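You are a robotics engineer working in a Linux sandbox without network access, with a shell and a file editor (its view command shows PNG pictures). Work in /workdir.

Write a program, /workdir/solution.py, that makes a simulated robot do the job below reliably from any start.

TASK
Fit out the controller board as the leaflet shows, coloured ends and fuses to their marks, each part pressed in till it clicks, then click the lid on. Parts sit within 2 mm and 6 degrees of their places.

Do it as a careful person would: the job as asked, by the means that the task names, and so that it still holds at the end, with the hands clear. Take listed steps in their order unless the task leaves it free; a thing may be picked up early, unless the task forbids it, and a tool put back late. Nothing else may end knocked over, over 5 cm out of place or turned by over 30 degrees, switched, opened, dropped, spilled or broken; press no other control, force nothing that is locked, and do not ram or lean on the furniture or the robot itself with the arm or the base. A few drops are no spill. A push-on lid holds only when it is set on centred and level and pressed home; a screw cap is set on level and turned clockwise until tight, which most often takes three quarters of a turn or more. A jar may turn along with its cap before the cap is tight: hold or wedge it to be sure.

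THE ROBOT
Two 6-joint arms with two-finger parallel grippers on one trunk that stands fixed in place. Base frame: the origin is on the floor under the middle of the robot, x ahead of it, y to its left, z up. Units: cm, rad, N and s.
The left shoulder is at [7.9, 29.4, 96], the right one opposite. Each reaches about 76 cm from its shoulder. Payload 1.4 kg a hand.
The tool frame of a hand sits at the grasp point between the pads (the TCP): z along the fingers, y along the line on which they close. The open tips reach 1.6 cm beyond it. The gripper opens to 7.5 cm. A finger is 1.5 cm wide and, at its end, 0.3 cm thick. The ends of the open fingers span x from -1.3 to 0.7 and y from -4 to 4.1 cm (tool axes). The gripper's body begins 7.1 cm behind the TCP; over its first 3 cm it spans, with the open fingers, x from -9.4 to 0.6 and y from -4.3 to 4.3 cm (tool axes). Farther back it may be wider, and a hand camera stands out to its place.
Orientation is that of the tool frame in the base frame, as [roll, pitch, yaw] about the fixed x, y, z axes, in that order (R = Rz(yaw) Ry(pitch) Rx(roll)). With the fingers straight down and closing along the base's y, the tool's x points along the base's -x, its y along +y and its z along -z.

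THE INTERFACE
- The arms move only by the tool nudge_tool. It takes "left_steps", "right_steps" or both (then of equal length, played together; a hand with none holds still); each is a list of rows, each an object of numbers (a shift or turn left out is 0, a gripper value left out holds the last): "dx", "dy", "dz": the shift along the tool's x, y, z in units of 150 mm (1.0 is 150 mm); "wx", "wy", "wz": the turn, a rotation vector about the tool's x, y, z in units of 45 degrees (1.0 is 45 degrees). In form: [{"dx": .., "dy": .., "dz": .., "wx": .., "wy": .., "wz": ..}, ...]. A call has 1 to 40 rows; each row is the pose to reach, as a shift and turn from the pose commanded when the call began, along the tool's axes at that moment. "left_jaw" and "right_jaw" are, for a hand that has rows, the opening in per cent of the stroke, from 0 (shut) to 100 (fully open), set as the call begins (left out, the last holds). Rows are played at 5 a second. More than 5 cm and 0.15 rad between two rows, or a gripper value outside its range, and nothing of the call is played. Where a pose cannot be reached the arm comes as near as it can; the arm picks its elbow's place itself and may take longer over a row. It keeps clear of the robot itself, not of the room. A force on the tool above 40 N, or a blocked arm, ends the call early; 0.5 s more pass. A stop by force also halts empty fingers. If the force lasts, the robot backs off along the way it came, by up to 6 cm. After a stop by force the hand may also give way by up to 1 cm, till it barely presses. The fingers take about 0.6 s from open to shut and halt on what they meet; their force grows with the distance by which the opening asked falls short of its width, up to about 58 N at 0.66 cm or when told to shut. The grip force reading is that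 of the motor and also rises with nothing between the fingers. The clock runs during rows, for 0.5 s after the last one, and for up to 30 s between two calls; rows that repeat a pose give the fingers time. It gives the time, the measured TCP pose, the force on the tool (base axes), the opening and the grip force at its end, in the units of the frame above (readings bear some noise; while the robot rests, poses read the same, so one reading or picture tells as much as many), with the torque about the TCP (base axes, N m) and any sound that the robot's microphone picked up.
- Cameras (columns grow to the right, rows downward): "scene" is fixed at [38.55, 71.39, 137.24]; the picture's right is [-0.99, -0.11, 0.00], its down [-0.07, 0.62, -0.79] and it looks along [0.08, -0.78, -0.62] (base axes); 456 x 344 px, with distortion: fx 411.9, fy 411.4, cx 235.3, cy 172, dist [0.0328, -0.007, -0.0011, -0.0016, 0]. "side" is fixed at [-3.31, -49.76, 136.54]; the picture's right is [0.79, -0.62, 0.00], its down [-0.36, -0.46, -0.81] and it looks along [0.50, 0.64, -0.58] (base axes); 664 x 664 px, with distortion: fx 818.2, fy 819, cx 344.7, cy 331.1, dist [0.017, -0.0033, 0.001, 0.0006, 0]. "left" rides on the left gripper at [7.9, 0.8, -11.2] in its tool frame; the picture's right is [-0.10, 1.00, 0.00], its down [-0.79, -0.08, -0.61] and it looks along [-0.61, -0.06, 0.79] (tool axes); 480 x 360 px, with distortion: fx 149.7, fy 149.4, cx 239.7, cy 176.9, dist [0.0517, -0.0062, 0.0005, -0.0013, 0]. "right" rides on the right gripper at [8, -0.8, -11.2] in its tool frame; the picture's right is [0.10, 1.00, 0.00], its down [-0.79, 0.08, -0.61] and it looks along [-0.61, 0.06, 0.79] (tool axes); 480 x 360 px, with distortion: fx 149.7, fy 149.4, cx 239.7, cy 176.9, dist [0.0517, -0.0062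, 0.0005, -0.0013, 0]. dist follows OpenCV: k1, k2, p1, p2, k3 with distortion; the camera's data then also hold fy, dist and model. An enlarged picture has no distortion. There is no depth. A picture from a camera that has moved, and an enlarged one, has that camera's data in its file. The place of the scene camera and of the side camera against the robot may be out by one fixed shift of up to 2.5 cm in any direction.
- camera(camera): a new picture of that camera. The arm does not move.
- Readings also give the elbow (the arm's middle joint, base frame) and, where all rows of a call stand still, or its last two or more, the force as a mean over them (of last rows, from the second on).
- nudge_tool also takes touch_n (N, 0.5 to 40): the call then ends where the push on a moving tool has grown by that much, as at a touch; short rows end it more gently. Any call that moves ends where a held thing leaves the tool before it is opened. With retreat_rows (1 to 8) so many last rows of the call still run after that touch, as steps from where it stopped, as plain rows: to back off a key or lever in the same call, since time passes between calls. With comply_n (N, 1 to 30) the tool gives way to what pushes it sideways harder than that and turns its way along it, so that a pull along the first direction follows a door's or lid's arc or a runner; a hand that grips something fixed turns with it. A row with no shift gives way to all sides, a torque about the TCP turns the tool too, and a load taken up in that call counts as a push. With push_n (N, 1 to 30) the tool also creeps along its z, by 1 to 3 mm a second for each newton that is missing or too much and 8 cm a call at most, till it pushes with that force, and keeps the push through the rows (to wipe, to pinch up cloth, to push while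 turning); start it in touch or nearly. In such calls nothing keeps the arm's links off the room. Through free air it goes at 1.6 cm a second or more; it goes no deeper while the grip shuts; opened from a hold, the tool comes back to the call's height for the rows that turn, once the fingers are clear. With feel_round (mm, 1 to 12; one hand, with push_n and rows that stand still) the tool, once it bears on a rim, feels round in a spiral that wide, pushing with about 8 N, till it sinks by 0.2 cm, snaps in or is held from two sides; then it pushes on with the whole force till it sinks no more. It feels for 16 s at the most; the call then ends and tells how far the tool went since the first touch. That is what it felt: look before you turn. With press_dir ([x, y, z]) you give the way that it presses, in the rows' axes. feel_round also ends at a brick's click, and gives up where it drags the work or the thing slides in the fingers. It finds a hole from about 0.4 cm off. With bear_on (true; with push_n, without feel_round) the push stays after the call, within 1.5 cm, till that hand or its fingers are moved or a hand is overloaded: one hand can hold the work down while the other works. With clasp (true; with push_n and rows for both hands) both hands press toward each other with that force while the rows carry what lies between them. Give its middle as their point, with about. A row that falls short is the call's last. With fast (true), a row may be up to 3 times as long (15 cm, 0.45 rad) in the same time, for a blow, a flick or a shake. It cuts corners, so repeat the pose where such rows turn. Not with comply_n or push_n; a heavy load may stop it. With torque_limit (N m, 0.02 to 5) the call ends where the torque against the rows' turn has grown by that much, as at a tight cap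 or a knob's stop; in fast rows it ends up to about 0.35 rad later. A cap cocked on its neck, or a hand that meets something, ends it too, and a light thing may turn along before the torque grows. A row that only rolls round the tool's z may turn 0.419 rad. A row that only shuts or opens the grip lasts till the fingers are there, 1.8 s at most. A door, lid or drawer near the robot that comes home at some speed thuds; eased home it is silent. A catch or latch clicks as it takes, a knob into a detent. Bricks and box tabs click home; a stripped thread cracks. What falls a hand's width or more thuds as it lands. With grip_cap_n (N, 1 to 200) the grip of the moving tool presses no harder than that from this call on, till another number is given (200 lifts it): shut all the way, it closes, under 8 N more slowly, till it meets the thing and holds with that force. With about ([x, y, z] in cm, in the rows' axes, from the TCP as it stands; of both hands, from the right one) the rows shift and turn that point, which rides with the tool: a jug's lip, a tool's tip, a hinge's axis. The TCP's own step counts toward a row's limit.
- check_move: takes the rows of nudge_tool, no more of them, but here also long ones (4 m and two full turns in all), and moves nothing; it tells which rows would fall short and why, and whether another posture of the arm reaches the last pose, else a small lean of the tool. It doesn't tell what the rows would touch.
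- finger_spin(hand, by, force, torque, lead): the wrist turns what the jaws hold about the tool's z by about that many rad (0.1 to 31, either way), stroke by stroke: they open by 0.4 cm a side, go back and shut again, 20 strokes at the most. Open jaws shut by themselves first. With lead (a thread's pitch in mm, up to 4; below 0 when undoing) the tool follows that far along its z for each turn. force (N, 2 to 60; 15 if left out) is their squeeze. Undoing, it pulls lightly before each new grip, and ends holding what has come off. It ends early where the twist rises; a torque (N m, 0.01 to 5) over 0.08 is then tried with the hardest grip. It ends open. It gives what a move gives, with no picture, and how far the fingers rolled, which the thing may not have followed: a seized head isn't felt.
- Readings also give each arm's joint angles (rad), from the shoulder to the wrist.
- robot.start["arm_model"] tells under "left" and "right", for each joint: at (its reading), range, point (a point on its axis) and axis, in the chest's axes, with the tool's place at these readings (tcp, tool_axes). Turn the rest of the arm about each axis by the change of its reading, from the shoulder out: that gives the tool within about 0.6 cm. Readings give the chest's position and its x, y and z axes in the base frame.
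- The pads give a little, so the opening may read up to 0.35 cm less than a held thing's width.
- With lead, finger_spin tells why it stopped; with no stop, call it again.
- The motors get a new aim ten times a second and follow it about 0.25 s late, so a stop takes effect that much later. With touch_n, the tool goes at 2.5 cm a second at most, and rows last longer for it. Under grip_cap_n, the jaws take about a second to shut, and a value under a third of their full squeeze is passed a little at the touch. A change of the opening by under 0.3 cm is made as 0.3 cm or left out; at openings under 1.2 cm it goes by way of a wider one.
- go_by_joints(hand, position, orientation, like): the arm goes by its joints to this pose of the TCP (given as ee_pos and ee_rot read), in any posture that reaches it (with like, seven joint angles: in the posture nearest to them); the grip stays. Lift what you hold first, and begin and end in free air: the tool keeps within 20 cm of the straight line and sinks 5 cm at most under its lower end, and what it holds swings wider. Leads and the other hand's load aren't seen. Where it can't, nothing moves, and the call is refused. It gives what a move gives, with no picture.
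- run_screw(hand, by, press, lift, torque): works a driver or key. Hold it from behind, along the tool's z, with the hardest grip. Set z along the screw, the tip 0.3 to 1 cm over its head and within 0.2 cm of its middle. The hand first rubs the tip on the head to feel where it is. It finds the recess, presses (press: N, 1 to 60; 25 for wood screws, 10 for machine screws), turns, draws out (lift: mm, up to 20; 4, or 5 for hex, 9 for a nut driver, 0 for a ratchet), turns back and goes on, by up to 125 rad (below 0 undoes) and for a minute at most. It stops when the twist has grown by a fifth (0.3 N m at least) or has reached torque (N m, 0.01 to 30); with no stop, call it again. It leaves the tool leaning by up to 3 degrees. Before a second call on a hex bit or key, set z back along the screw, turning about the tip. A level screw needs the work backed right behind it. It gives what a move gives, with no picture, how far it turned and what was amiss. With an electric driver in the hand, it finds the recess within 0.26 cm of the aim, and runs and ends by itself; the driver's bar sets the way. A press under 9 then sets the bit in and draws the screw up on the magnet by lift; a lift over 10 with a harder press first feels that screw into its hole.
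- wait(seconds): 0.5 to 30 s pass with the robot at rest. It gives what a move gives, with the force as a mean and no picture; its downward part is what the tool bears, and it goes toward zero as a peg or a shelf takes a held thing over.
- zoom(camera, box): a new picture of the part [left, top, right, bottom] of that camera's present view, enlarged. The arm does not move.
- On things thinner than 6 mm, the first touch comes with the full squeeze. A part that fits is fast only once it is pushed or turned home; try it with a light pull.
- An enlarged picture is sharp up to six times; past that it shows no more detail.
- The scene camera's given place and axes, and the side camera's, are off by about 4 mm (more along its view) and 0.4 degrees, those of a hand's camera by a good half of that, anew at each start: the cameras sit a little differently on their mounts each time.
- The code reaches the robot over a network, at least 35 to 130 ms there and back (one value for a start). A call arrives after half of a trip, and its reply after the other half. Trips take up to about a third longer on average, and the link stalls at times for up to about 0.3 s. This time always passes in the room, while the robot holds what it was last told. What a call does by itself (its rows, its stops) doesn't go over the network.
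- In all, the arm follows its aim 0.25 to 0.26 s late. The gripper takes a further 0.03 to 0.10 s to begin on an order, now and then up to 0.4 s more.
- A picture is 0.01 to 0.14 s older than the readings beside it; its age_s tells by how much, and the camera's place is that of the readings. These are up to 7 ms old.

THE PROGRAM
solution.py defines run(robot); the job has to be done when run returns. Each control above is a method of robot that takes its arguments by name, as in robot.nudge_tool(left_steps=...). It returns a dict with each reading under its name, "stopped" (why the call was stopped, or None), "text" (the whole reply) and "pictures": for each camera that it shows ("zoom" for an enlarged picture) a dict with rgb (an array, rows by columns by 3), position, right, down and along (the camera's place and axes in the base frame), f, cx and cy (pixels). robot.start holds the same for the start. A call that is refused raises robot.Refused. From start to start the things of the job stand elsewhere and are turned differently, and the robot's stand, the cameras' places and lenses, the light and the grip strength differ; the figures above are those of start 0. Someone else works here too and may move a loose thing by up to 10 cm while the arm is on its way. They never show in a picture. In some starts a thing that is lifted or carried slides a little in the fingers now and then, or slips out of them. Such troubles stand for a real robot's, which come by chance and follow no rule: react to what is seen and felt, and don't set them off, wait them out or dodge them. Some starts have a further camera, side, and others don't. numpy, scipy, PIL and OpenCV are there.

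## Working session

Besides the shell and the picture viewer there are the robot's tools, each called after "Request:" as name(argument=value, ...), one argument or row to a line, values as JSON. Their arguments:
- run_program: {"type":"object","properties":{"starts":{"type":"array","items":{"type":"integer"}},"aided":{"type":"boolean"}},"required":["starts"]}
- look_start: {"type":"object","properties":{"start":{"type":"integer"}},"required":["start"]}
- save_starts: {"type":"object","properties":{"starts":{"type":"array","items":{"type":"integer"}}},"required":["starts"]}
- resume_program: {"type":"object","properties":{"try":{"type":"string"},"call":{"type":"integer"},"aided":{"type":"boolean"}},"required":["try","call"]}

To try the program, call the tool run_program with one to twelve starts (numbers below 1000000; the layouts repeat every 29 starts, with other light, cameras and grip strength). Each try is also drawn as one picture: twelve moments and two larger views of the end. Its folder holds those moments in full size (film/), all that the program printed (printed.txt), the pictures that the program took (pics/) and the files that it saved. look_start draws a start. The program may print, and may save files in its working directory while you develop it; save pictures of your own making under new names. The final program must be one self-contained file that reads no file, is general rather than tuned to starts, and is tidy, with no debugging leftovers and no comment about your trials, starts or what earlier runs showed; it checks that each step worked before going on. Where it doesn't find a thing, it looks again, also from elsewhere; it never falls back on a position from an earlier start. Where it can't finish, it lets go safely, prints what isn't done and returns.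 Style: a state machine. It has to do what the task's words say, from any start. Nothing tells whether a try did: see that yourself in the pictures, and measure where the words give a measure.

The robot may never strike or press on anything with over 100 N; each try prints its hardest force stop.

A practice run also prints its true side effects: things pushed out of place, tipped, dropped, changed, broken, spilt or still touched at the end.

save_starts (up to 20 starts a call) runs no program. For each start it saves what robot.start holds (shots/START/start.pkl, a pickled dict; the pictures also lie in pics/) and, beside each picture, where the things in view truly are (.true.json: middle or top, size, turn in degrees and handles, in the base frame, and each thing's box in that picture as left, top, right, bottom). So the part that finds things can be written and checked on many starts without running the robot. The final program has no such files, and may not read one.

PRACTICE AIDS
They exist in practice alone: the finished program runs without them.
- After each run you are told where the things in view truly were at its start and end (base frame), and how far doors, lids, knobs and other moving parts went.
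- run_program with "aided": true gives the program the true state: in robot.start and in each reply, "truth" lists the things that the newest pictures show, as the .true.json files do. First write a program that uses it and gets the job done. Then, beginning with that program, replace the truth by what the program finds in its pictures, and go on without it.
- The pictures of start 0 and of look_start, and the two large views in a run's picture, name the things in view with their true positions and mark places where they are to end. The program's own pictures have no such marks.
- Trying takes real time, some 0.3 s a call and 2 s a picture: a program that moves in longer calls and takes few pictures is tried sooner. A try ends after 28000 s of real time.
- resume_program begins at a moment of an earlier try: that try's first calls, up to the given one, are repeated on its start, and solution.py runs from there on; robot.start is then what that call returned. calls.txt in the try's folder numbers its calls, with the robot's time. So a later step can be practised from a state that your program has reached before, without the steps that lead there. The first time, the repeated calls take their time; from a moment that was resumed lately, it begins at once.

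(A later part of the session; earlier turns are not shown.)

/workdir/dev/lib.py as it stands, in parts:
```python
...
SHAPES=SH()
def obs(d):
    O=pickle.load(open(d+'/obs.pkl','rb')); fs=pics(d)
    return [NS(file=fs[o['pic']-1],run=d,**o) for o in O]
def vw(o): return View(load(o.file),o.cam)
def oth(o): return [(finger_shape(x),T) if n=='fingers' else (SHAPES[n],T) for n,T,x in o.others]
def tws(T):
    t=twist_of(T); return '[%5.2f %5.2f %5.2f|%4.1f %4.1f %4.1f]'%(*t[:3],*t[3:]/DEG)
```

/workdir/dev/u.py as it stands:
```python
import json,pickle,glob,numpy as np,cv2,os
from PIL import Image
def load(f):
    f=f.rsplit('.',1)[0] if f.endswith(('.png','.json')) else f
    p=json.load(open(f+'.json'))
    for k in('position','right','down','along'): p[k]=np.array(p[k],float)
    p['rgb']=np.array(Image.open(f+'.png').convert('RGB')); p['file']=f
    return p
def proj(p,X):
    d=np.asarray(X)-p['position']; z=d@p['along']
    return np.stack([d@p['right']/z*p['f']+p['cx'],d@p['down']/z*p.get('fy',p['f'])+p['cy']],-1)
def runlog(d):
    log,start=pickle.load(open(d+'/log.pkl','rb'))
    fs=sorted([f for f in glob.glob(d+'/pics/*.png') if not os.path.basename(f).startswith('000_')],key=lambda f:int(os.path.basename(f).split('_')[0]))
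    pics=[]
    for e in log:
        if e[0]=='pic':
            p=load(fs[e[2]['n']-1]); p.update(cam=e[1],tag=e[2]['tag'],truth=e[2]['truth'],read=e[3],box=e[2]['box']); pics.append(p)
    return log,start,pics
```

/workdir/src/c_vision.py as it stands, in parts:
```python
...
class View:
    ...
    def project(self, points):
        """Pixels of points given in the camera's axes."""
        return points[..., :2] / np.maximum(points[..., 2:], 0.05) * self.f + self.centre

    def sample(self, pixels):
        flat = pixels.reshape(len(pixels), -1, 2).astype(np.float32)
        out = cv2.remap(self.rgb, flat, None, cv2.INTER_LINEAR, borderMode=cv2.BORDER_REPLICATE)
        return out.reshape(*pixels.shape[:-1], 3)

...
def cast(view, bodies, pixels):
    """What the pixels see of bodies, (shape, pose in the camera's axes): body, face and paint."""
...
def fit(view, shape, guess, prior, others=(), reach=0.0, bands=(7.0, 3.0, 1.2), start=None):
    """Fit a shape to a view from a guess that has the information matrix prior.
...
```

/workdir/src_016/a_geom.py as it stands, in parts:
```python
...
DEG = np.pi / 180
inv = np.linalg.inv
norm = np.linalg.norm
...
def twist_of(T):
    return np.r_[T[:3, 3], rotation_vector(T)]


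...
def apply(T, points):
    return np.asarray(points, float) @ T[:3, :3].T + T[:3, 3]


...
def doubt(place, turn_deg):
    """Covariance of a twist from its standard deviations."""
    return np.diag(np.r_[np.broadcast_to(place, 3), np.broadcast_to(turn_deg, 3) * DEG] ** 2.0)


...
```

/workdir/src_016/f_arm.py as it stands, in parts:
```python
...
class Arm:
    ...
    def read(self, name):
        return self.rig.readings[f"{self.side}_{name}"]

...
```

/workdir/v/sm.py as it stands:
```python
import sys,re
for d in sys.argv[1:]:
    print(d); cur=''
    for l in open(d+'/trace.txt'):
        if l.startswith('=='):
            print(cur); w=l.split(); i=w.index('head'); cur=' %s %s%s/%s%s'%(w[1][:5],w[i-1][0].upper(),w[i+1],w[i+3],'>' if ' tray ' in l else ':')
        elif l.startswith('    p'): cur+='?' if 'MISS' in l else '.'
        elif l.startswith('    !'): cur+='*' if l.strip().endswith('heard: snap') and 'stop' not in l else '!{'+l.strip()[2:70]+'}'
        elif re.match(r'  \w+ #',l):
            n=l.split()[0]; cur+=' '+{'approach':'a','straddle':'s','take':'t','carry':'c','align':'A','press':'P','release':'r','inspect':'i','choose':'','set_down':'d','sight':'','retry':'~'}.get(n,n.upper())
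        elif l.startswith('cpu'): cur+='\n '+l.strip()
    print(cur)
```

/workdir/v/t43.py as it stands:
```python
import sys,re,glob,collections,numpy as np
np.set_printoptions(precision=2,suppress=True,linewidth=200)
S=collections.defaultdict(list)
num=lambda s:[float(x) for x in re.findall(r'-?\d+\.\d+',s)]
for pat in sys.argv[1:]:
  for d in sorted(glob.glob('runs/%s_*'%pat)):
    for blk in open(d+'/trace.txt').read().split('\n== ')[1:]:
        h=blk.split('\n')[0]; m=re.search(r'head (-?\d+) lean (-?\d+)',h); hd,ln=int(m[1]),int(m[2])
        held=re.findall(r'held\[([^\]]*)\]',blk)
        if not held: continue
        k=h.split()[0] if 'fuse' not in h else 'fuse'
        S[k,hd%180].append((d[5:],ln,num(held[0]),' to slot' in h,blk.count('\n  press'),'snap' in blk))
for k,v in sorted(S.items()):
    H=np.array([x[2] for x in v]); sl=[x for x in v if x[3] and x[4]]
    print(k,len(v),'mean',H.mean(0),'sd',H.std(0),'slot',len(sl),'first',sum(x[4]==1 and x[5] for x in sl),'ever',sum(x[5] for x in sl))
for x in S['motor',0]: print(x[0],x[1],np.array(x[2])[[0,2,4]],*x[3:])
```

View /workdir/v/a.png

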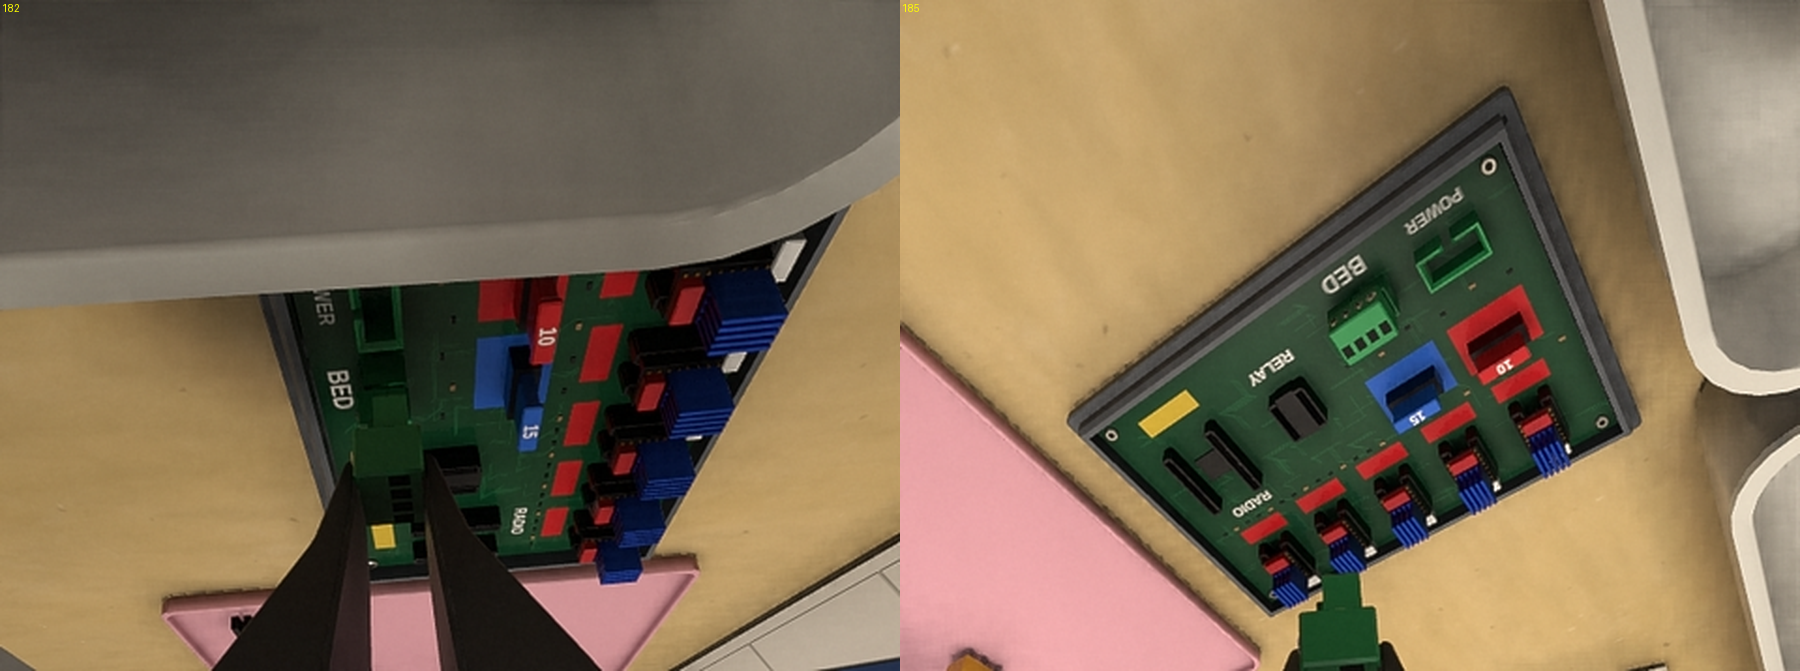

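```bash
cd /workdir && for s in 58 59 60 62 63 64 65 69 74; do python3 v/sm.py runs/017_start$s | grep -E "runs/|~|\?|!|[A-Z]{4,}.*[A-Z]{4,}|REGRIP|LOSE|P\.{7,}" | grep -v "^ CALIBRATE[^?]*$"; done; python3 v/t45.py 017 | cut -c1-220 | tail -40; python3 v/t43.py 017 | cut -c1-200
```

```text
runs/017_start58
 motor L90/30> a? FORGET SEARCH. 
 termi L0/15: a. s... t. c . A.. P.........*. r i. 
 relay L180/20: a. s... t. c . A.. P.... ~ . A.. P......*. r i. 
runs/017_start59
 motor L-90/10: a? FORGET SEARCH. 
 termi L0/10: a. s... t. c . A... P.......... ~ . A.. P....*. r i. 
 termi L0/20: a. s... t. c . A.. P.......... ~ . A.. P....*. r i. 
 relay L-90/10: a. s.... t. c . A... P.......*. r i. 
runs/017_start60
 CALIBRATE.. SURVEY...?........ SEARCH........... 
 motor L90/20: a. s... t. c . A.. P.... ~ . A.. P....*. r i. 
 relay L180/25: a. s... t. c . A.. P.... ~ . A.. P......*. r i. 
runs/017_start62
 termi L0/15: a. s... t. c . A.. P.......... ~ . A.. P....*. r i. 
 relay L-90/30: a. s... t. c . A.. P.... ~ . A.. P.... ~ . A.. P.......*. r i. 
runs/017_start63
 motor L180/30: a. s... t. c . A.... P.......... REGRIP.. P.....*. r i. 
 termi L180/25: a. s.... t. c . A... P.... ~ . A.. P. ~ . A... P....*. r i. 
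runs/017_start64
 CALIBRATE.. SURVEY?.......... SEARCH........... 
 motor L90/10: a. s... t. c . A... P.... ~ . A.. P....*. r i. 
 motor L90/10: a. s... t. c . A... P.... ~ . A.. P....*. r i. 
 termi L0/10: a. s... t. c . A.. P.......... ~ . A.. P....*. r i. 
runs/017_start65
 motor L90/15: a. s.... t. c . A... P. ~ . A... P....*. r i. 
 motor L90/20: a. s.... t. c . A... P. ~ . A... P.... ~ . A... P. ~ . A.. P....*. r i. 
 red L180/10: a. s... t. c . A.. P.... ~ . A.. P....*. r i. 
 relay L-90/30: a. s... t. c . A... P.... ~ . A... P.......*. r i. 
runs/017_start69
 motor R90/25> a? FORGET SEARCH. 
 motor L90/20: a. s.... t. c . A.. P. ~ . A.. P....*. r i. 
 termi L90/15: a. s... t. c . A.. P.......... REGRIP*.. P.. r i. 
 radio L90/20: a. s... t FORGET SEARCH. 
runs/017_start74
 CALIBRATE.. SURVEY.......... SEARCH.?.......... 
 motor L90/15: a. s... t. c . A.. P.. ~ . A.. P....*. r i. 
 termi L90/20: a. s... t. c . A.... P. ~ . A.. P....*. r i. 
 radio L90/20: a. s... t. c . A.. P.... ~ . A.. P....*. r i. 
 lid R90/10> a? FORGET SURVEY...... SEARCH 
 lid L90/30: a. s... t. c!{635 stopped in row 11 (left hand): the held thing left the tool; the} RECOVER LOSE FORGET SURVEY...... SEARCH 
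017_58 relay ('180', '20') el42 4(0.00 0.11 z0.44 t0) *(0.01 0.06 z-0.03 t1)
017_59 terminal ('0', '10') el51 10(0.04 0.10 z0.55 t0) *(0.12 0.01 z-0.16 t0)
017_59 terminal ('0', '20') el42 10(0.09 0.11 z0.56 t1) *(0.20 0.02 z-0.14 t1)
017_60 motor ('90', '20') el42 4(0.02 -0.15 z0.59 t0) *(-0.08 -0.01 z0.01 t0)
017_60 relay ('180', '25') el36 4(-0.01 -0.01 z0.42 t0) *(-0.02 -0.01 z-0.03 t1)
017_62 terminal ('0', '15') el47 10(0.10 0.10 z0.52 t0) *(0.17 0.00 z-0.16 t0)
017_62 relay ('-90', '30') el33 4(0.03 0.02 z0.47 t0) 4(0.02 0.02 z0.51 t0) *(-0.10 0.02 z-0.01 t0)
017_63 motor ('180', '30') el32 10(0.11 0.04 z0.07 t0) *(0.05 0.00 z0.06 t0)
017_63 terminal ('180', '25') el37 4(-0.09 0.11 z0.75 t0) 1(0.39 -0.01 z0.78 t0) *(0.07 -0.03 z-0.13 t0)
017_64 motor ('90', '10') el56 4(-0.19 -0.01 z0.55 t0) *(-0.01 -0.01 z0.05 t0)
017_64 motor ('90', '10') el56 4(-0.03 0.01 z0.44 t0) *(-0.03 -0.06 z0.06 t0)
017_64 terminal ('0', '10') el51 10(0.06 0.11 z0.53 t0) *(0.13 0.00 z-0.17 t1)
017_65 motor ('90', '15') el51 1(-0.35 0.02 z0.55 t6) *(0.05 0.02 z0.00 t0)
017_65 motor ('90', '20') el42 1(-0.32 0.06 z0.56 t6) 4(-0.44 0.03 z0.54 t6) 1(-0.32 0.05 z0.50 t5) *(-0.06 0.01 z0.01 t0)
017_65 fuse ('180', '10') el49 4(0.03 0.04 z0.74 t0) *(-0.14 0.02 z0.08 t0)
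017_65 relay ('-90', '30') el32 4(0.08 -0.01 z0.46 t0) *(-0.11 0.00 z-0.01 t0)
017_68 motor ('0', '30') el34 4(0.05 -0.02 z0.43 t0) *(0.19 -0.07 z-0.16 t0)
017_68 radio ('0', '15') el55 1(0.23 0.10 z0.51 t5) 4(-0.35 0.15 z-0.01 t2) 10(0.59 0.02 z-0.21 t4)
017_69 motor ('90', '20') el42 1(-0.20 0.29 z0.36 t5) *(-0.07 0.01 z0.00 t0)
017_69 terminal ('90', '15') el47 10(0.17 0.00 z-0.16 t1) 2(0.12 0.01 z-0.23 t0)
017_74 motor ('90', '15') el52 2(-0.27 -0.08 z0.49 t5) *(0.24 0.03 z-0.10 t6)
017_74 terminal ('90', '20') el40 1(-0.12 -0.27 z0.83 t1) *(0.08 0.01 z-0.12 t0)
017_74 radio ('90', '20') el41 4(-0.12 -0.08 z0.45 t0) *(0.11 0.00 z-0.01 t0)
ray side up | fwd z | rot
motor 60 [ 0.   -0.01 -0.01 -0.01 -0.01 -0.08 -0.03 -0.05] [0.09 0.02 0.04 0.09 0.05 1.12 0.27 0.27]
fuse 24 [-0.04  0.   -0.08 -0.08 -0.03  0.03 -0.15  0.  ] [0.08 0.02 0.03 0.05 0.07 0.1  0.12 0.09]
terminal 22 [ 0.15  0.   -0.01  0.1  -0.12 -0.02 -0.18  0.05] [0.08 0.01 0.03 0.06 0.06 0.19 0.27 0.16]
radio 10 [ 0.1  -0.   -0.01  0.07 -0.08  0.13  0.05 -0.03] [0.06 0.01 0.03 0.04 0.05 0.15 0.11 0.11]
relay 9 [ 0.04  0.01 -0.03  0.   -0.06  0.02 -0.02 -0.02] [0.11 0.04 0.02 0.08 0.07 0.15 0.27 0.12]
lid 9 [ 0.11  0.02 -0.08  0.05 -0.13  0.04 -0.13  0.07] [0.1  0.05 0.11 0.07 0.13 0.18 0.18 0.09]
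('fuse', 0) 24 mean [-0.01  0.01  0.06  0.27  0.05 -0.02] sd [0.09 0.03 0.08 0.96 0.69 0.58] slot 24 first 23 ever 24
('lid', 0) 9 mean [ 0.01 -0.    0.12 -0.03 -0.07  0.01] sd [0.15 0.03 0.11 0.23 0.35 0.11] slot 4 first 4 ever 4
('lid', 90) 10 mean [ 0.   -0.03  0.03  0.01 -0.08 -0.13] sd [0.02 0.11 0.08 0.19 0.24 0.13] slot 5 first 5 ever 5
('motor', 0) 10 mean [-0.03  0.    0.07  0.12 -0.19 -0.43] sd [0.1  0.02 0.19 0.53 0.51 0.45] slot 10 first 8 ever 10
('motor', 90) 85 mean [-0.    0.    0.07  0.62 -0.06 -0.26] sd [0.02 0.11 0.12 1.88 0.58 0.58] slot 50 first 43 ever 50
('radio', 0) 3 mean [ 0.    0.01  0.13  0.27 -0.23 -0.07] sd [0.07 0.01 0.02 0.21 0.09 0.19] slot 3 first 2 ever 2
('radio', 90) 10 mean [-0.    0.01  0.03  0.08  0.17  0.21] sd [0.02 0.05 0.04 0.17 0.33 0.29] slot 8 first 7 ever 8
('relay', 0) 7 mean [-0.04 -0.    0.07 -0.06 -0.24  0.21] sd [0.03 0.01 0.05 0.27 0.37 0.34] slot 6 first 4 ever 6
('relay', 90) 8 mean [ 0.   -0.04  0.12 -0.31  0.02 -0.04] sd [0.02 0.15 0.13 0.71 0.24 0.34] slot 3 first 1 ever 3
('terminal', 0) 19 mean [-0.02  0.09  0.05 -0.02 -0.18 -0.03] sd [0.08 0.02 0.04 0.48 0.24 0.26] slot 16 first 11 ever 16
('terminal', 90) 8 mean [ 0.    0.06  0.11 -0.33 -0.01  0.03] sd [0.01 0.07 0.13 0.5  0.15 0.07] slot 7 first 5 ever 7
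017_start58 30 [ 0.09 -0.09 -0.2 ] True 1 True
017_start58 30 [ 0.04  0.07 -0.3 ] True 1 True
017_start58 30 [-0.07  0.09 -1.3 ] True 1 True
017_start59 25 [-0.04  0.13 -0.1 ] True 1 True
017_start63 35 [-0.1  -0.02 -0.2 ] True 1 True
017_start63 30 [-0.25  0.5   0.3 ] True 2 True
017_start63 25 [-0.11  0.15 -0.1 ] True 1 True
017_start68 20 [ 0.1   0.12 -0.3 ] True 1 True
017_start68 30 [ 0.03 -0.3  -0.5 ] True 2 True
017_start69 25 [0.05 0.03 0.8 ] True 1 True
```

```bash
cd /workdir && f(){ awk -v k="$2" -v n="$3" '/^==/{on=0; if(index($0,k)){c++; if(c==n) on=1}} on' runs/$1/trace.txt | grep -vE "^  (align|sight|carry|choose|inspect|approach|straddle)" | sed -E 's/board [0-9.]+\/[0-9]+ //' | cut -c1-170; }; f 017_start59 termi 1 | tail -n +6; f 017_start65 motor 3 | head -0; grep -n "==" runs/017_start65/trace.txt | head -9;  f 017_start69 radio 1; f 017_start74 "== lid" 3
```

```text
  take #391
    p175 termi 0.94/144 held[ 0.05  0.12  0.04| 0.5 -0.4  0.0] F[ 2. -0. -3.] w1.32
    p176 board 0.80/552
    p177 termi 0.81/127 off[ 0.03 -0.19  1.68|-0.2 -0.2  0.2] held[ 0.05  0.12  0.04| 0.5 -0.4  0.0] F[ 0. -0.  2.] w1.32
    p178 termi 0.80/116 off[-0.15  0.10  0.96| 0.1  0.3 -0.2] held[ 0.05  0.12  0.04| 0.5 -0.4  0.0] F[-1. -0.  1.] w1.32
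    p179 termi 0.80/118 off[-0.08  0.00  1.00|-0.0 -0.1 -0.0] held[ 0.05  0.11  0.04| 0.5 -0.4  0.0] F[ 0. -1. -2.] w1.32
  press #402
    p180 termi 0.80/110 off[-0.05  0.01  0.68| 0.1 -0.1 -0.1] held[ 0.05  0.11  0.04| 0.5 -0.4  0.0] F[-4.  2.  2.] w1.32
    p181 termi 0.78/114 off[ 0.03  0.08  0.59| 0.3 -0.1 -0.0] held[ 0.05  0.11  0.04| 0.5 -0.4  0.0] F[-3.  1.  4.] w1.28
    p182 termi 0.76/112 off[ 0.03  0.09  0.58| 0.1 -0.2 -0.1] held[ 0.05  0.11  0.04| 0.5 -0.4  0.0] F[-1.  0.  9.] w1.28
    p183 termi 0.78/115 off[ 0.03  0.09  0.58| 0.2 -0.3 -0.2] held[ 0.05  0.11  0.04| 0.4 -0.4  0.0] F[ 2. -1. 14.] w1.28
    p184 termi 0.79/115 off[ 0.04  0.09  0.57| 0.1 -0.1 -0.2] held[ 0.05  0.11  0.04| 0.4 -0.4  0.0] F[ 2. -1. 16.] w1.28
    p185 termi 0.79/116 off[ 0.03  0.09  0.57| 0.3 -0.2 -0.2] held[ 0.05  0.11  0.04| 0.4 -0.4  0.0] F[ 2. -1. 20.] w1.28
    p186 termi 0.80/117 off[ 0.04  0.09  0.57| 0.2 -0.1 -0.2] held[ 0.05  0.11  0.04| 0.4 -0.4  0.0] F[ 1. -0. 22.] w1.28
    p187 termi 0.79/116 off[ 0.03  0.09  0.57| 0.4 -0.2 -0.2] held[ 0.05  0.11  0.04| 0.4 -0.4  0.0] F[-1.  1. 24.] w1.28
    p188 termi 0.82/121 off[ 0.04  0.10  0.57| 0.4 -0.1 -0.2] held[ 0.05  0.11  0.04| 0.4 -0.4 -0.0] F[-0.  0. 25.] w1.28
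    p189 termi 0.80/117 off[ 0.05  0.10  0.55| 0.3 -0.2 -0.2] held[ 0.05  0.11  0.04| 0.4 -0.4 -0.0] F[ 1. -0. 28.] w1.28
  retry #422
    p190 board 0.74/505
    p191 termi 0.83/126 off[ 0.22 -0.14  1.70|-0.2 -0.1 -0.1] aim[0. 0.] held[ 0.05  0.11  0.04| 0.4 -0.4 -0.0] F[-0.  0.  2.] w1.28
    p192 termi 0.79/115 off[ 0.06 -0.00  1.08|-0.1 -0.2  0.0] aim[0. 0.] held[ 0.05  0.11  0.04| 0.4 -0.4 -0.0] F[-0.  1.  2.] w1.28
  press #428
    p193 termi 0.80/111 off[ 0.04 -0.11  0.59|-0.0 -0.0  0.0] aim[0. 0.] held[ 0.05  0.11  0.04| 0.4 -0.4 -0.0] F[-5.  2.  3.] w1.28
    p194 termi 0.80/106 off[ 0.12 -0.03  0.37| 0.1 -0.4  0.0] aim[0. 0.] held[ 0.05  0.11  0.04| 0.4 -0.4 -0.0] F[-5.  2.  1.] w1.28
    p195 termi 0.77/110 off[ 0.10  0.03 -0.04| 0.1 -0.4  0.1] aim[0. 0.] held[ 0.05  0.11  0.04| 0.4 -0.4 -0.0] F[ 4. -2.  2.] w1.28
    p196 termi 0.78/111 off[ 0.11  0.02 -0.08| 0.2 -0.2  0.0] aim[0. 0.] held[ 0.05  0.11  0.04| 0.4 -0.4 -0.0] F[-2.  1. 10.] w1.28
    ! 437 heard: snap
    p197 termi 0.77/109 off[ 0.12 -0.00 -0.16| 0.2 -0.3  0.2] aim[0. 0.] held[ 0.05  0.11  0.04| 0.4 -0.4 -0.0] F[-1.  1. 13.] w1.28
  release #438
    p198 termi 0.94/162 off[ 0.02 -0.01 -0.04|-0.5 -0.4 -0.1] aim[0. 0.] F[ 1. -0. -3.] w2.20
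28:== motor driver left head 90 lean 15 cost 0.0 at [47.7  4.6 74.4] to slot [50.  14.7]
65:== motor driver left head 90 lean 20 cost 0.3 at [47.9 -0.4 74.2] to slot [49.7 17.8]
122:== motor driver left head 90 lean 25 cost 0.3 at [52.5  4.8 74.2] to slot [49.6 21.1]
151:== motor driver left head 90 lean 30 cost 1.3 at [52.8 -0.2 74.2] to slot [49.5 24.4]
177:== motor driver right head 90 lean 25 cost 2.9 at [53.  -5.3 74.2] to tray [38.  -0.6]
193:== motor driver left head 90 lean 10 cost 0.0 at [38.  -0.7 74.2] to slot [49.4 27.7]
220:== blue fuse left head 180 lean 10 cost 0.0 at [33.6 -0.9 74.3] to slot [45.8 23.9]
246:== red fuse left head 180 lean 10 cost 0.0 at [33.4  4.1 74.3] to slot [45.4 27.7]
283:== terminal block left head 0 lean 10 cost 0.0 at [42.7 -0.7 74.3] to slot [41.9 23.7]
== radio module right head 90 lean 10 cost 2.6 at [ 41.  -16.4  74.5] to tray [41.9 -9.1]
    p243 radio 0.75/257 tool[ 0.16  0.24  4.10| 0.6  0.9  0.5] F[-0. -0.  2.] w3.13
    p244 radio 0.72/264 tool[ 0.00  0.03  1.80|-0.2  0.2 -0.2] F[ 0. -1.  2.] w3.13
    p245 radio 0.66/255 tool[-0.06 -0.03  0.57|-0.0 -0.0  0.0] F[0. 0. 2.] w3.13
    p246 radio 0.66/253 tool[-0.06 -0.07  0.04|-0.1 -0.1  0.0] F[-1. -0.  2.] w3.13
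  take #578
    p247 radio 0.84/221 held[-0.03  0.06  0.02|-0.1  0.7 -0.1] F[ 0.  0. -3.] w1.71
  set_down #582
    p248 radio 0.93/268 off[ 0.19 -0.05  3.35| 0.0 -0.4  0.2] held[-0.03  0.06  0.02|-0.1  0.7 -0.1] F[-4. -3.  1.] w1.71
  release #589
    p249 radio 0.78/274 tool[-0.01 -0.08  3.20| 0.7 -0.7  1.2] F[ 0.  0. -2.] w2.60
== lid left head 90 lean 30 cost 1.1 at [49.7 -9.7 74.9] to slot [51.1 16. ]
    p276 lid 0.93/134 tool[-0.19  0.01  3.82| 0.7  0.0  1.3] F[-7.  8. -0.] w6.18
    p277 lid 0.93/147 tool[-0.05 -0.21  1.63|-0.4  0.1  0.4] F[-6.  7.  1.] w6.18
    p278 lid 0.92/143 tool[ 0.01 -0.03  0.60|-0.0 -0.1  0.2] F[-1.  0.  2.] w6.18
    p279 lid 0.92/142 tool[-0.00 -0.07  0.06|-0.2  0.0  0.2] F[-1.  1.  2.] w6.18
  take #631
    p280 lid 0.88/135 held[ 0.02  0.04 -0.03| 0.1 -0.2 -0.2] F[ 1. -0. -5.] w4.95
    ! 635 stopped in row 11 (left hand): the held thing left the tool; the commanded pose is now the measured one
  recover #635
  lose #638
  forget #638
  survey #638
    p282 lid 0.76/89 tool[ 6.29 44.86 16.01|-14.3 35.3 -132.4] F[-4. -4. -2.] w7.47
    p283 lid 0.86/329 tool[ 7.06 45.79 15.69|-14.6 35.1 -133.0] F[-4. -4. -2.] w7.47
    p284 other 0.88/51 at(49.8 -11.8 74.51 92)
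    p285 board 0.71/249
    p286 other 1.00/60 at(49.7 -11.7 74.49 92)
    p287 board 0.83/88
  search #651
```

```bash
cd /workdir && ls runs | wc -l; grep -l "left the tool" runs/*/trace.txt runs/*/calls.txt runs/*/printed.txt 2>/dev/null; grep -c "^  lose" runs/*/trace.txt | grep -v ":0"; f(){ awk -v k="$2" -v n="$3" '/^==/{on=0; if(index($0,k)){c++; if(c==n) on=1}} on' runs/$1/trace.txt | grep -vE "^  (align|sight|carry|choose|inspect|approach|straddle)" | sed -E 's/board [0-9.]+\/[0-9]+ //' | cut -c1-170; }; f 017_start69 radio 2; f 017_start65 motor 2 | tail -n +6;  head -5 runs/017_start74/calls.txt | cut -c1-200
```

```text
64
runs/017_start74/trace.txt
runs/017_start74/trace.txt:1
== radio module left head 90 lean 20 cost 0.1 at [41.9 -9.3 74.5] to slot [42.7 14.1]
    p250 radio 0.87/266 tool[-0.34  0.45  3.80| 0.7 -0.0 -0.5] F[-7.  8.  0.] w3.13
    p251 radio 0.76/274 tool[ 0.04 -0.02  1.66|-0.3  0.1  0.3] F[-0.  1.  2.] w3.13
    p252 radio 0.76/274 tool[ 0.01 -0.00  0.56|-0.1  0.3 -0.1] F[-0.  1.  2.] w3.13
    p253 radio 0.80/283 tool[ 0.11 -0.04 -0.12|-0.3 -0.0 -0.2] F[-6.  6.  2.] w3.13
  take #601
  forget #604
  search #604
    p255 radio 0.80/153 tool[ 2.62 -9.02 19.62|-2.3  0.1 12.8] F[ 1. -0. -3.] w7.47
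    p53 motor 0.75/211 tool[ 0.05  0.04 -0.05| 0.2 -0.0  0.1] F[-0.  0.  1.] w2.27
  take #97
    p54 motor 0.69/147 held[ 0.02  0.03 -0.04| 0.1 -0.8 -0.5] F[ 2. -2. -2.] w0.98
    p55 board 0.90/636
    p56 motor 0.76/152 off[ 0.02  0.03  1.46| 4.7 -0.5 -0.1] held[ 0.04  0.15 -0.00| 4.7 -1.1 -0.5] F[-2.  0.  2.] w0.98
    p57 motor 0.76/148 off[-0.07 -0.14  0.82| 0.1 -0.0  0.0] held[ 0.04  0.15 -0.00| 4.7 -1.1 -0.5] F[-6.  2.  1.] w0.98
    p58 motor 0.78/159 off[-0.05 -0.11  0.76| 0.1 -0.0 -0.0] held[ 0.04  0.15 -0.00| 4.7 -1.1 -0.5] F[-7.  2.  1.] w0.98
  press #108
    p59 motor 0.82/168 off[-0.07 -0.32  0.56|-5.8  0.5 -0.5] held[ 0.01 -0.07  0.01|-0.9 -0.7 -1.1] F[-7.  3.  4.] w0.98
  retry #110
    p60 board 0.86/664
    p61 motor 0.73/153 off[-0.08  0.19  1.33| 5.7 -0.0  0.4] aim[-0.   -0.04] held[ 0.02  0.20 -0.03| 5.1 -0.9 -1.0] F[ 7. -1. -2.] w0.98
    p62 motor 0.75/149 off[ 0.17 -0.14  0.92| 0.1 -0.3 -0.3] aim[-0.   -0.04] held[ 0.02  0.20 -0.03| 5.1 -0.9 -1.0] F[-7.  2.  1.] w0.98
    p63 motor 0.78/159 off[ 0.04 -0.12  0.80|-0.4  0.0 -0.0] aim[-0.   -0.04] held[ 0.02  0.20 -0.03| 5.1 -0.9 -1.0] F[-7.  2.  1.] w0.98
  press #118
    p64 motor 0.73/145 off[-0.06 -0.21  0.49|-0.3  0.1  0.1] aim[-0.   -0.04] held[ 0.02  0.20 -0.03| 5.1 -0.9 -1.0] F[ 3. -1.  8.] w0.98
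    p65 motor 0.72/142 off[-0.05 -0.21  0.49|-0.5 -0.1  0.0] aim[-0.   -0.04] held[ 0.02  0.20 -0.03| 5.1 -0.9 -1.0] F[-7.  2.  5.] w0.98
    p66 motor 0.72/144 off[-0.05 -0.21  0.49|-0.4 -0.1  0.0] aim[-0.   -0.04] held[ 0.02  0.20 -0.03| 5.1 -0.9 -1.0] F[-2.  0.  9.] w0.98
    p67 motor 0.73/138 off[-0.05 -0.44  0.54|-6.1  0.0  0.2] aim[-0.   -0.04] held[ 0.02 -0.05 -0.00|-0.8 -0.7 -0.9] F[ 1. -0. 13.] w0.98
  retry #126
    p68 board 0.88/684
    p69 motor 0.76/153 off[-0.10  0.16  1.30| 5.7  0.1  0.2] aim[-0.   -0.01] held[ 0.03  0.21 -0.05| 4.9 -0.9 -0.8] F[ 6. -2. -2.] w0.98
    p70 motor 0.76/159 off[ 0.24 -0.03  0.89| 0.2 -0.3 -0.7] aim[-0.   -0.01] held[ 0.03  0.21 -0.05| 4.9 -0.9 -0.8] F[-5.  1.  1.] w0.98
    p71 motor 0.75/154 off[ 0.02 -0.10  0.82| 0.1  0.1  0.1] aim[-0.   -0.01] held[ 0.03  0.21 -0.05| 4.9 -0.9 -0.8] F[-1.  0.  1.] w0.98
  press #134
    p72 motor 0.75/142 off[-0.06 -0.32  0.50|-5.2  0.4 -0.1] aim[-0.   -0.01] held[ 0.01  0.03 -0.04|-0.0 -0.6 -1.0] F[-6.  1.  3.] w0.98
  retry #136
    p73 board 0.88/686
    p74 motor 0.75/144 off[-0.13 -0.12  1.36|-0.3  0.1  0.1] aim[-0. -0.] held[ 0.01  0.03 -0.04|-0.0 -0.6 -1.0] F[ 7. -2. -2.] w0.98
    p75 motor 0.72/145 off[-0.07 -0.08  0.82| 0.0  0.1  0.1] aim[-0. -0.] held[ 0.01  0.03 -0.04|-0.0 -0.6 -1.0] F[-5.  1.  1.] w0.98
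  press #142
    p76 motor 0.75/147 off[ 0.02 -0.01  0.44| 3.9 -0.4 -0.0] aim[-0. -0.] held[ 0.03  0.09  0.03| 4.3 -1.0 -0.9] F[-6.  2.  1.] w0.98
    p77 motor 0.74/131 off[-0.01 -0.01  0.22| 0.1  0.3  0.0] aim[-0. -0.] held[ 0.03  0.09  0.03| 4.3 -1.0 -0.9] F[-5.  2.  2.] w0.98
    p78 motor 0.75/135 off[-0.02 -0.10  0.13|-4.4  0.3  0.0] aim[-0. -0.] held[ 0.01  0.00 -0.03|-0.2 -0.7 -1.0] F[ 0. -1.  8.] w0.98
    p79 motor 0.77/144 off[-0.01 -0.04  0.12|-0.1 -0.1 -0.1] aim[-0. -0.] held[ 0.01  0.00 -0.03|-0.2 -0.7 -1.0] F[ 1. -1. 13.] w0.98
    ! 151 heard: snap
    p80 motor 0.76/139 off[-0.01 -0.06  0.01|-0.2 -0.2  0.2] aim[-0. -0.] held[ 0.01  0.00 -0.03|-0.2 -0.7 -1.0] F[ 2. -1. 15.] w0.98
  release #152
    p81 motor 0.65/154 off[-0.01 -0.05 -0.00|-1.3  0.1  0.2] aim[-0. -0.] F[ 0. -0. -3.] w1.89
1 4.6 s nudge_tool
2 8.2 s nudge_tool
3 8.3 s zoom
4 13.0 s nudge_tool
5 17.6 s nudge_tool
```

```bash
cd /workdir && cat src/e_belief.py | sed -n '1,200p' | grep -nE "def |class " ; cat > v/t52.py <<'E'
exec(open('/workdir/dev/lib.py').read())
def grad(v,rays):
    im=np.log(v.sample(rays*v.f+v.centre)+14); im=cv2.GaussianBlur(im,(0,0),0.8)
    return np.concatenate([np.gradient(im,axis=0),np.gradient(im,axis=1)],-1)
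def moved(a,b):
    va,vb=vw(a),vw(b); sh=SHAPES[b.name]; T=b.guess
    px=vb.project(apply(T,sh.corners)).reshape(-1,2); lo,hi=px.min(0)-10,px.max(0)+10
    g=np.stack(np.meshgrid(np.arange(lo[0],hi[0]),np.arange(lo[1],hi[1])),-1)
    body=cast(vb,[(sh,T),oth(b)[0]],g.reshape(-1,2))[0].reshape(g.shape[:2]); m=cv2.dilate(np.uint8(body==0),np.ones((3,3)))&~cv2.dilate(np.uint8(body==1),np.ones((7,7)))>0
    rays=(g-vb.centre)/vb.f; A=grad(va,rays)[m]; best=[]
    for dy in np.arange(-6,6.1,.5):
        B=grad(vb,rays+(0,dy/vb.f))[m]; best.append(((A*B).sum()/norm(A)/norm(B),dy/vb.f*norm(T[:3,3])))
    return max(best)
for d in sorted(glob.glob('runs/%s_*'%sys.argv[1])):
    if not os.path.exists(d+'/obs.pkl'): continue
    O=[o for o in obs(d) if o.mine]
    for a,b in zip(O,O[1:]):
        if b.held and a.held and b.name!='lid' and b.state!='take':
            t=twist_of(inv(b.guess)@b.after)
            if norm(t[:3])>.02 or norm(t[3:])>.5*DEG:
                v=vw(b); st=fit(v,SHAPES[b.name],b.guess,inv(doubt(0.01,0.1)),oth(b),0,(2,1.2))
                print(d[-7:],b.pic,b.name[:5],b.state,tws(inv(b.guess)@b.after),'still %.2f/%d jump %.2f/%d'%(st.share,st.count,b.share,b.count),'ncc %.2f dy %.3f'%moved(a,b))
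E
python3 v/t52.py 017
```

```text
3:class Belief:
6:    def __init__(self):
10:    def add(self, covariance, correct):
18:    def fade(self, span, keep, added):
25:    def rates(self, span, rates=np.eye(6)):
30:    def spread(self, rates):
33:    def update(self, predict, information, pull):
51:def evidence(spread, information, pull):
57:class Frame:
60:    def __init__(self, belief, local, covariance, parent=None):
64:    def correct(self, step):
68:    def pose(self):
71:    def rates(self):
76:    def seen_from(self, other):
80:    def place(self, parent, local, covariance):
84:    def loosen(self, covariance):
88:class Thing(Frame):
91:    def __init__(self, belief, shape, kind=None):
96:    def middle(self):
99:    def corners(self, margin=0.0):
start58 80 motor set_down [-0.01 -0.20  0.04|-4.1  0.2  0.4] still 0.77/194 jump 0.75/210 ncc 0.79 dy 0.000
start58 88 motor align [ 0.01  0.24 -0.04| 6.7 -0.4 -0.6] still 0.77/147 jump 0.80/153 ncc 0.69 dy 0.000
start58 108 motor align [ 0.04  0.12  0.06| 5.5 -1.1 -0.8] still 0.73/137 jump 0.77/154 ncc 0.60 dy 0.000
start59 95 motor press [-0.07  0.01  0.02|-0.4  1.6 -1.8] still 0.55/78 jump 0.62/106 ncc 0.98 dy 0.000
start59 235 radio press [ 0.16 -0.01 -0.02|-0.1 -4.7  0.8] still 0.83/205 jump 0.71/199 ncc 0.91 dy 0.000
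start59 236 radio press [-0.14  0.00  0.01|-0.1  4.4 -1.0] still 0.63/176 jump 0.86/240 ncc 0.74 dy 0.009
start60 98 motor press [ 0.04 -0.10  0.06|-1.0 -1.4 -1.4] still 0.58/96 jump 0.60/142 ncc 0.89 dy 0.000
start61 58 motor align [ 0.04  0.11  0.06| 5.4 -1.3 -0.7] still 0.72/151 jump 0.72/139 ncc 0.71 dy 0.000
start61 79 motor align [ 0.04  0.06  0.11| 4.8 -1.2 -0.7] still 0.74/158 jump 0.77/149 ncc 0.72 dy 0.000
start61 80 motor align [-0.04 -0.07 -0.09|-4.7  1.3  0.8] still 0.75/139 jump 0.78/147 ncc 0.85 dy 0.000
start61 102 motor align [ 0.03  0.10 -0.06| 6.2 -1.2 -1.3] still 0.46/94 jump 0.76/160 ncc 0.61 dy -0.115
start61 103 motor align [-0.05 -0.03 -0.15|-4.0  1.5  0.8] still 0.72/145 jump 0.79/162 ncc 0.83 dy 0.000
start62 38 motor align [ 0.03  0.12  0.05| 5.2 -0.9 -0.7] still 0.68/141 jump 0.69/150 ncc 0.57 dy 0.000
start62 45 motor press [-0.01 -0.18  0.01|-5.9  0.3  0.5] still 0.55/99 jump 0.62/114 ncc 0.93 dy 0.009
start62 53 motor align [-0.00  0.00 -0.09| 1.2 -0.0 -0.2] still 0.34/70 jump 0.65/144 ncc 0.73 dy -0.104
start62 57 motor press [-0.01 -0.10 -0.05|-4.5  0.5  0.3] still 0.67/121 jump 0.68/127 ncc 0.92 dy 0.000
start62 68 motor align [-0.03  0.23 -0.02| 5.0  0.6  0.5] still 0.66/162 jump 0.63/139 ncc 0.56 dy 0.000
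start62 69 motor align [ 0.03 -0.19  0.02|-4.8 -0.6 -0.1] still 0.64/128 jump 0.69/164 ncc 0.86 dy 0.000
start62 73 motor press [ 0.01  0.13  0.04| 4.6 -0.4 -0.1] still 0.65/138 jump 0.64/132 ncc 0.92 dy 0.000
start62 76 motor press [-0.03 -0.15 -0.01|-4.6  0.7 -0.1] still 0.62/118 jump 0.64/138 ncc 0.97 dy 0.000
start63 154 motor press [-0.00 -0.18  0.01|-5.1  0.0 -0.2] still 0.74/140 jump 0.75/151 ncc 0.96 dy 0.000
start63 156 motor press [-0.00  0.13  0.06| 5.3 -0.1 -0.2] still 0.74/162 jump 0.70/143 ncc 0.99 dy 0.000
start64 39 motor press [ 0.04 -0.21  0.10|-2.7 -1.5 -1.1] still 0.65/113 jump 0.65/137 ncc 0.93 dy 0.000
start64 55 motor press [ 0.05 -0.17  0.09|-2.0 -1.6 -0.8] still 0.61/109 jump 0.68/148 ncc 0.89 dy 0.019
start64 66 motor press [ 0.03 -0.20  0.02|-3.9 -0.7 -1.0] still 0.61/120 jump 0.58/124 ncc 0.87 dy 0.000
start64 83 motor align [ 0.03  0.11  0.09| 5.9 -1.0 -0.2] still 0.71/128 jump 0.67/121 ncc 0.91 dy 0.000
start64 111 motor align [ 0.05 -0.04  0.01|-1.2 -1.5 -1.5] still 0.69/132 jump 0.72/149 ncc 0.73 dy 0.000
start64 119 motor align [ 0.01  0.11  0.10| 6.4 -0.4 -0.3] still 0.70/144 jump 0.65/127 ncc 0.90 dy 0.000
start65 35 motor align [ 0.00  0.10  0.06| 5.0 -0.2 -0.9] still 0.65/126 jump 0.74/149 ncc 0.53 dy 0.000
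start65 38 motor press [-0.01 -0.18 -0.01|-5.8  0.3  0.2] still 0.71/118 jump 0.76/127 ncc 0.91 dy 0.000
start65 40 motor align [ 0.02  0.10  0.08| 5.2 -0.6 -0.3] still 0.75/141 jump 0.72/139 ncc 0.83 dy 0.000
start65 43 motor press [-0.02 -0.12 -0.06|-5.5  0.6  0.2] still 0.66/101 jump 0.72/120 ncc 0.88 dy 0.000
start65 45 motor press [-0.00  0.24 -0.02| 6.3  0.1 -0.0] still 0.71/115 jump 0.71/116 ncc 0.96 dy 0.000
start65 56 motor align [ 0.01  0.12  0.04| 4.6 -0.3 -0.1] still 0.80/162 jump 0.76/152 ncc 0.50 dy 0.000
start65 59 motor press [-0.02 -0.22  0.04|-5.6  0.4 -0.5] still 0.78/141 jump 0.82/168 ncc 0.95 dy 0.000
start65 61 motor align [ 0.01  0.27 -0.04| 6.0 -0.1  0.0] still 0.73/159 jump 0.73/153 ncc 0.90 dy 0.000
start65 67 motor press [-0.00 -0.24  0.05|-5.9  0.1  0.2] still 0.74/134 jump 0.73/138 ncc 0.98 dy 0.000
start65 69 motor align [ 0.01  0.26 -0.04| 5.7 -0.1  0.1] still 0.76/161 jump 0.76/153 ncc 0.89 dy 0.000
start65 72 motor press [-0.01 -0.18  0.02|-4.9  0.3 -0.2] still 0.72/129 jump 0.75/142 ncc 0.92 dy 0.000
start65 76 motor press [ 0.01  0.06  0.08| 4.3 -0.4  0.0] still 0.80/157 jump 0.75/147 ncc 0.90 dy 0.000
start65 78 motor press [-0.01 -0.10 -0.05|-4.5  0.3 -0.0] still 0.75/128 jump 0.75/135 ncc 0.97 dy 0.000
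start65 126 motor align [ 0.04  0.06  0.09| 4.4 -1.3 -1.2] still 0.72/139 jump 0.76/148 ncc 0.78 dy 0.000
start66 86 motor align [ 0.02 -0.01  0.15| 4.3 -0.6 -0.3] still 0.73/170 jump 0.69/154 ncc 0.70 dy 0.000
start66 88 motor press [-0.01 -0.20 -0.01|-6.7  0.3  0.5] still 0.60/124 jump 0.66/138 ncc 0.81 dy 0.000
start66 107 motor align [ 0.01  0.00  0.14| 4.4 -0.4 -0.5] still 0.69/146 jump 0.66/133 ncc 0.71 dy 0.000
start66 115 motor press [ 0.00 -0.17 -0.03|-6.1 -0.1  0.2] still 0.63/111 jump 0.67/117 ncc 0.97 dy 0.000
start66 116 motor press [-0.01  0.24  0.01| 7.1  0.1 -0.1] still 0.71/127 jump 0.64/112 ncc 0.88 dy 0.000
start66 172 termi align [-0.01  0.03 -0.18| 2.5  0.2  0.0] still 0.18/28 jump 0.83/108 ncc 0.15 dy 0.019
start68 79 motor align [-0.01  0.14 -0.12| 0.2  0.4  0.1] still 0.30/41 jump 0.60/92 ncc 0.42 dy -0.009
start68 94 motor set_down [-0.01  0.05  0.07| 3.6  0.2  0.5] still 0.70/144 jump 0.75/164 ncc 0.75 dy 0.000
start68 106 motor press [-0.09 -0.10 -0.08|-1.6  1.9 -0.2] still 0.37/49 jump 0.38/54 ncc 0.97 dy 0.000
start68 123 motor align [-0.03  0.04 -0.07|-0.3  1.0 -0.8] still 0.54/83 jump 0.59/103 ncc 0.39 dy -0.103
start68 185 termi align [-0.05  0.01 -0.05|-0.1 -0.6  0.1] still 0.89/109 jump 0.90/110 ncc 0.66 dy -0.095
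start68 201 radio press [ 0.23 -0.03 -0.07|-0.1 -5.2  0.7] still 0.82/199 jump 0.75/206 ncc 0.84 dy 0.000
start68 208 radio press [-0.07  0.06  0.18| 1.0 -2.0  0.7] still 0.67/186 jump 0.80/215 ncc 0.96 dy 0.000
start68 210 radio align [-0.16 -0.04 -0.08|-1.4  7.4 -1.7] still 0.68/193 jump 0.86/237 ncc 0.71 dy 0.000
start68 214 radio press [ 0.23 -0.02 -0.07|-0.1 -5.1  0.8] still 0.76/186 jump 0.75/214 ncc 0.89 dy 0.000
start68 215 radio press [ 0.20 -0.06 -0.23| 0.8 -0.4  0.0] still 0.66/193 jump 0.77/210 ncc 0.67 dy 0.000
start68 219 radio press [-0.15  0.04  0.15|-1.0  0.7 -0.2] still 0.67/211 jump 0.70/208 ncc 0.96 dy 0.000
start68 220 radio press [ 0.18 -0.05 -0.11| 0.2 -2.0  0.3] still 0.62/172 jump 0.74/205 ncc 0.87 dy 0.009
start68 222 radio press [-0.05  0.04  0.20|-0.6 -3.0 -0.4] still 0.49/145 jump 0.78/229 ncc 0.71 dy 0.009
start68 224 radio align [-0.22  0.04  0.16| 0.3  4.5 -0.3] still 0.65/190 jump 0.72/201 ncc 0.80 dy 0.000
start68 225 radio align [ 0.22 -0.04 -0.13|-0.6 -4.3  0.3] still 0.72/197 jump 0.65/187 ncc 0.46 dy 0.000
start68 227 radio align [ 0.13 -0.02 -0.12| 1.3 -1.1  0.3] still 0.71/198 jump 0.68/167 ncc 0.85 dy 0.000
start68 228 radio set_down [-0.30  0.05  0.29|-1.0  4.4 -0.7] still 0.69/215 jump 0.93/275 ncc 0.43 dy 0.009
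start69 87 motor align [ 0.00  0.16  0.02| 5.2 -0.1 -0.0] still 0.71/151 jump 0.65/133 ncc 0.72 dy 0.000
start69 90 motor press [-0.01 -0.16 -0.01|-5.2  0.3  0.3] still 0.65/121 jump 0.76/129 ncc 0.93 dy 0.000
start69 115 motor align [-0.00  0.14  0.04| 5.1 -0.1 -0.0] still 0.67/128 jump 0.60/110 ncc 0.94 dy 0.000
start69 116 motor press [-0.00 -0.17  0.00|-5.2  0.1  0.3] still 0.68/122 jump 0.80/142 ncc 0.87 dy 0.000
start74 36 motor align [ 0.03  0.07 -0.02| 4.8 -0.8 -0.1] still 0.68/173 jump 0.68/153 ncc 0.51 dy -0.094
start74 40 motor press [-0.01 -0.22  0.02|-5.6  0.2  0.1] still 0.66/135 jump 0.65/144 ncc 0.94 dy 0.000
start74 41 motor press [ 0.02  0.20  0.02| 5.4 -0.5 -0.0] still 0.65/149 jump 0.65/149 ncc 0.87 dy 0.000
start74 42 motor press [-0.02 -0.17 -0.01|-5.2  0.6  0.1] still 0.64/128 jump 0.69/151 ncc 0.85 dy 0.000
start74 64 motor press [ 0.00 -0.11 -0.04|-4.6  0.0  0.3] still 0.64/119 jump 0.70/135 ncc 0.98 dy 0.000
start74 72 motor press [ 0.01  0.20 -0.00| 5.8 -0.1  0.3] still 0.62/107 jump 0.64/121 ncc 0.93 dy 0.000
start74 119 motor press [ 0.00 -0.19  0.01|-6.2 -0.0  0.6] still 0.61/106 jump 0.61/107 ncc 0.95 dy 0.000
```

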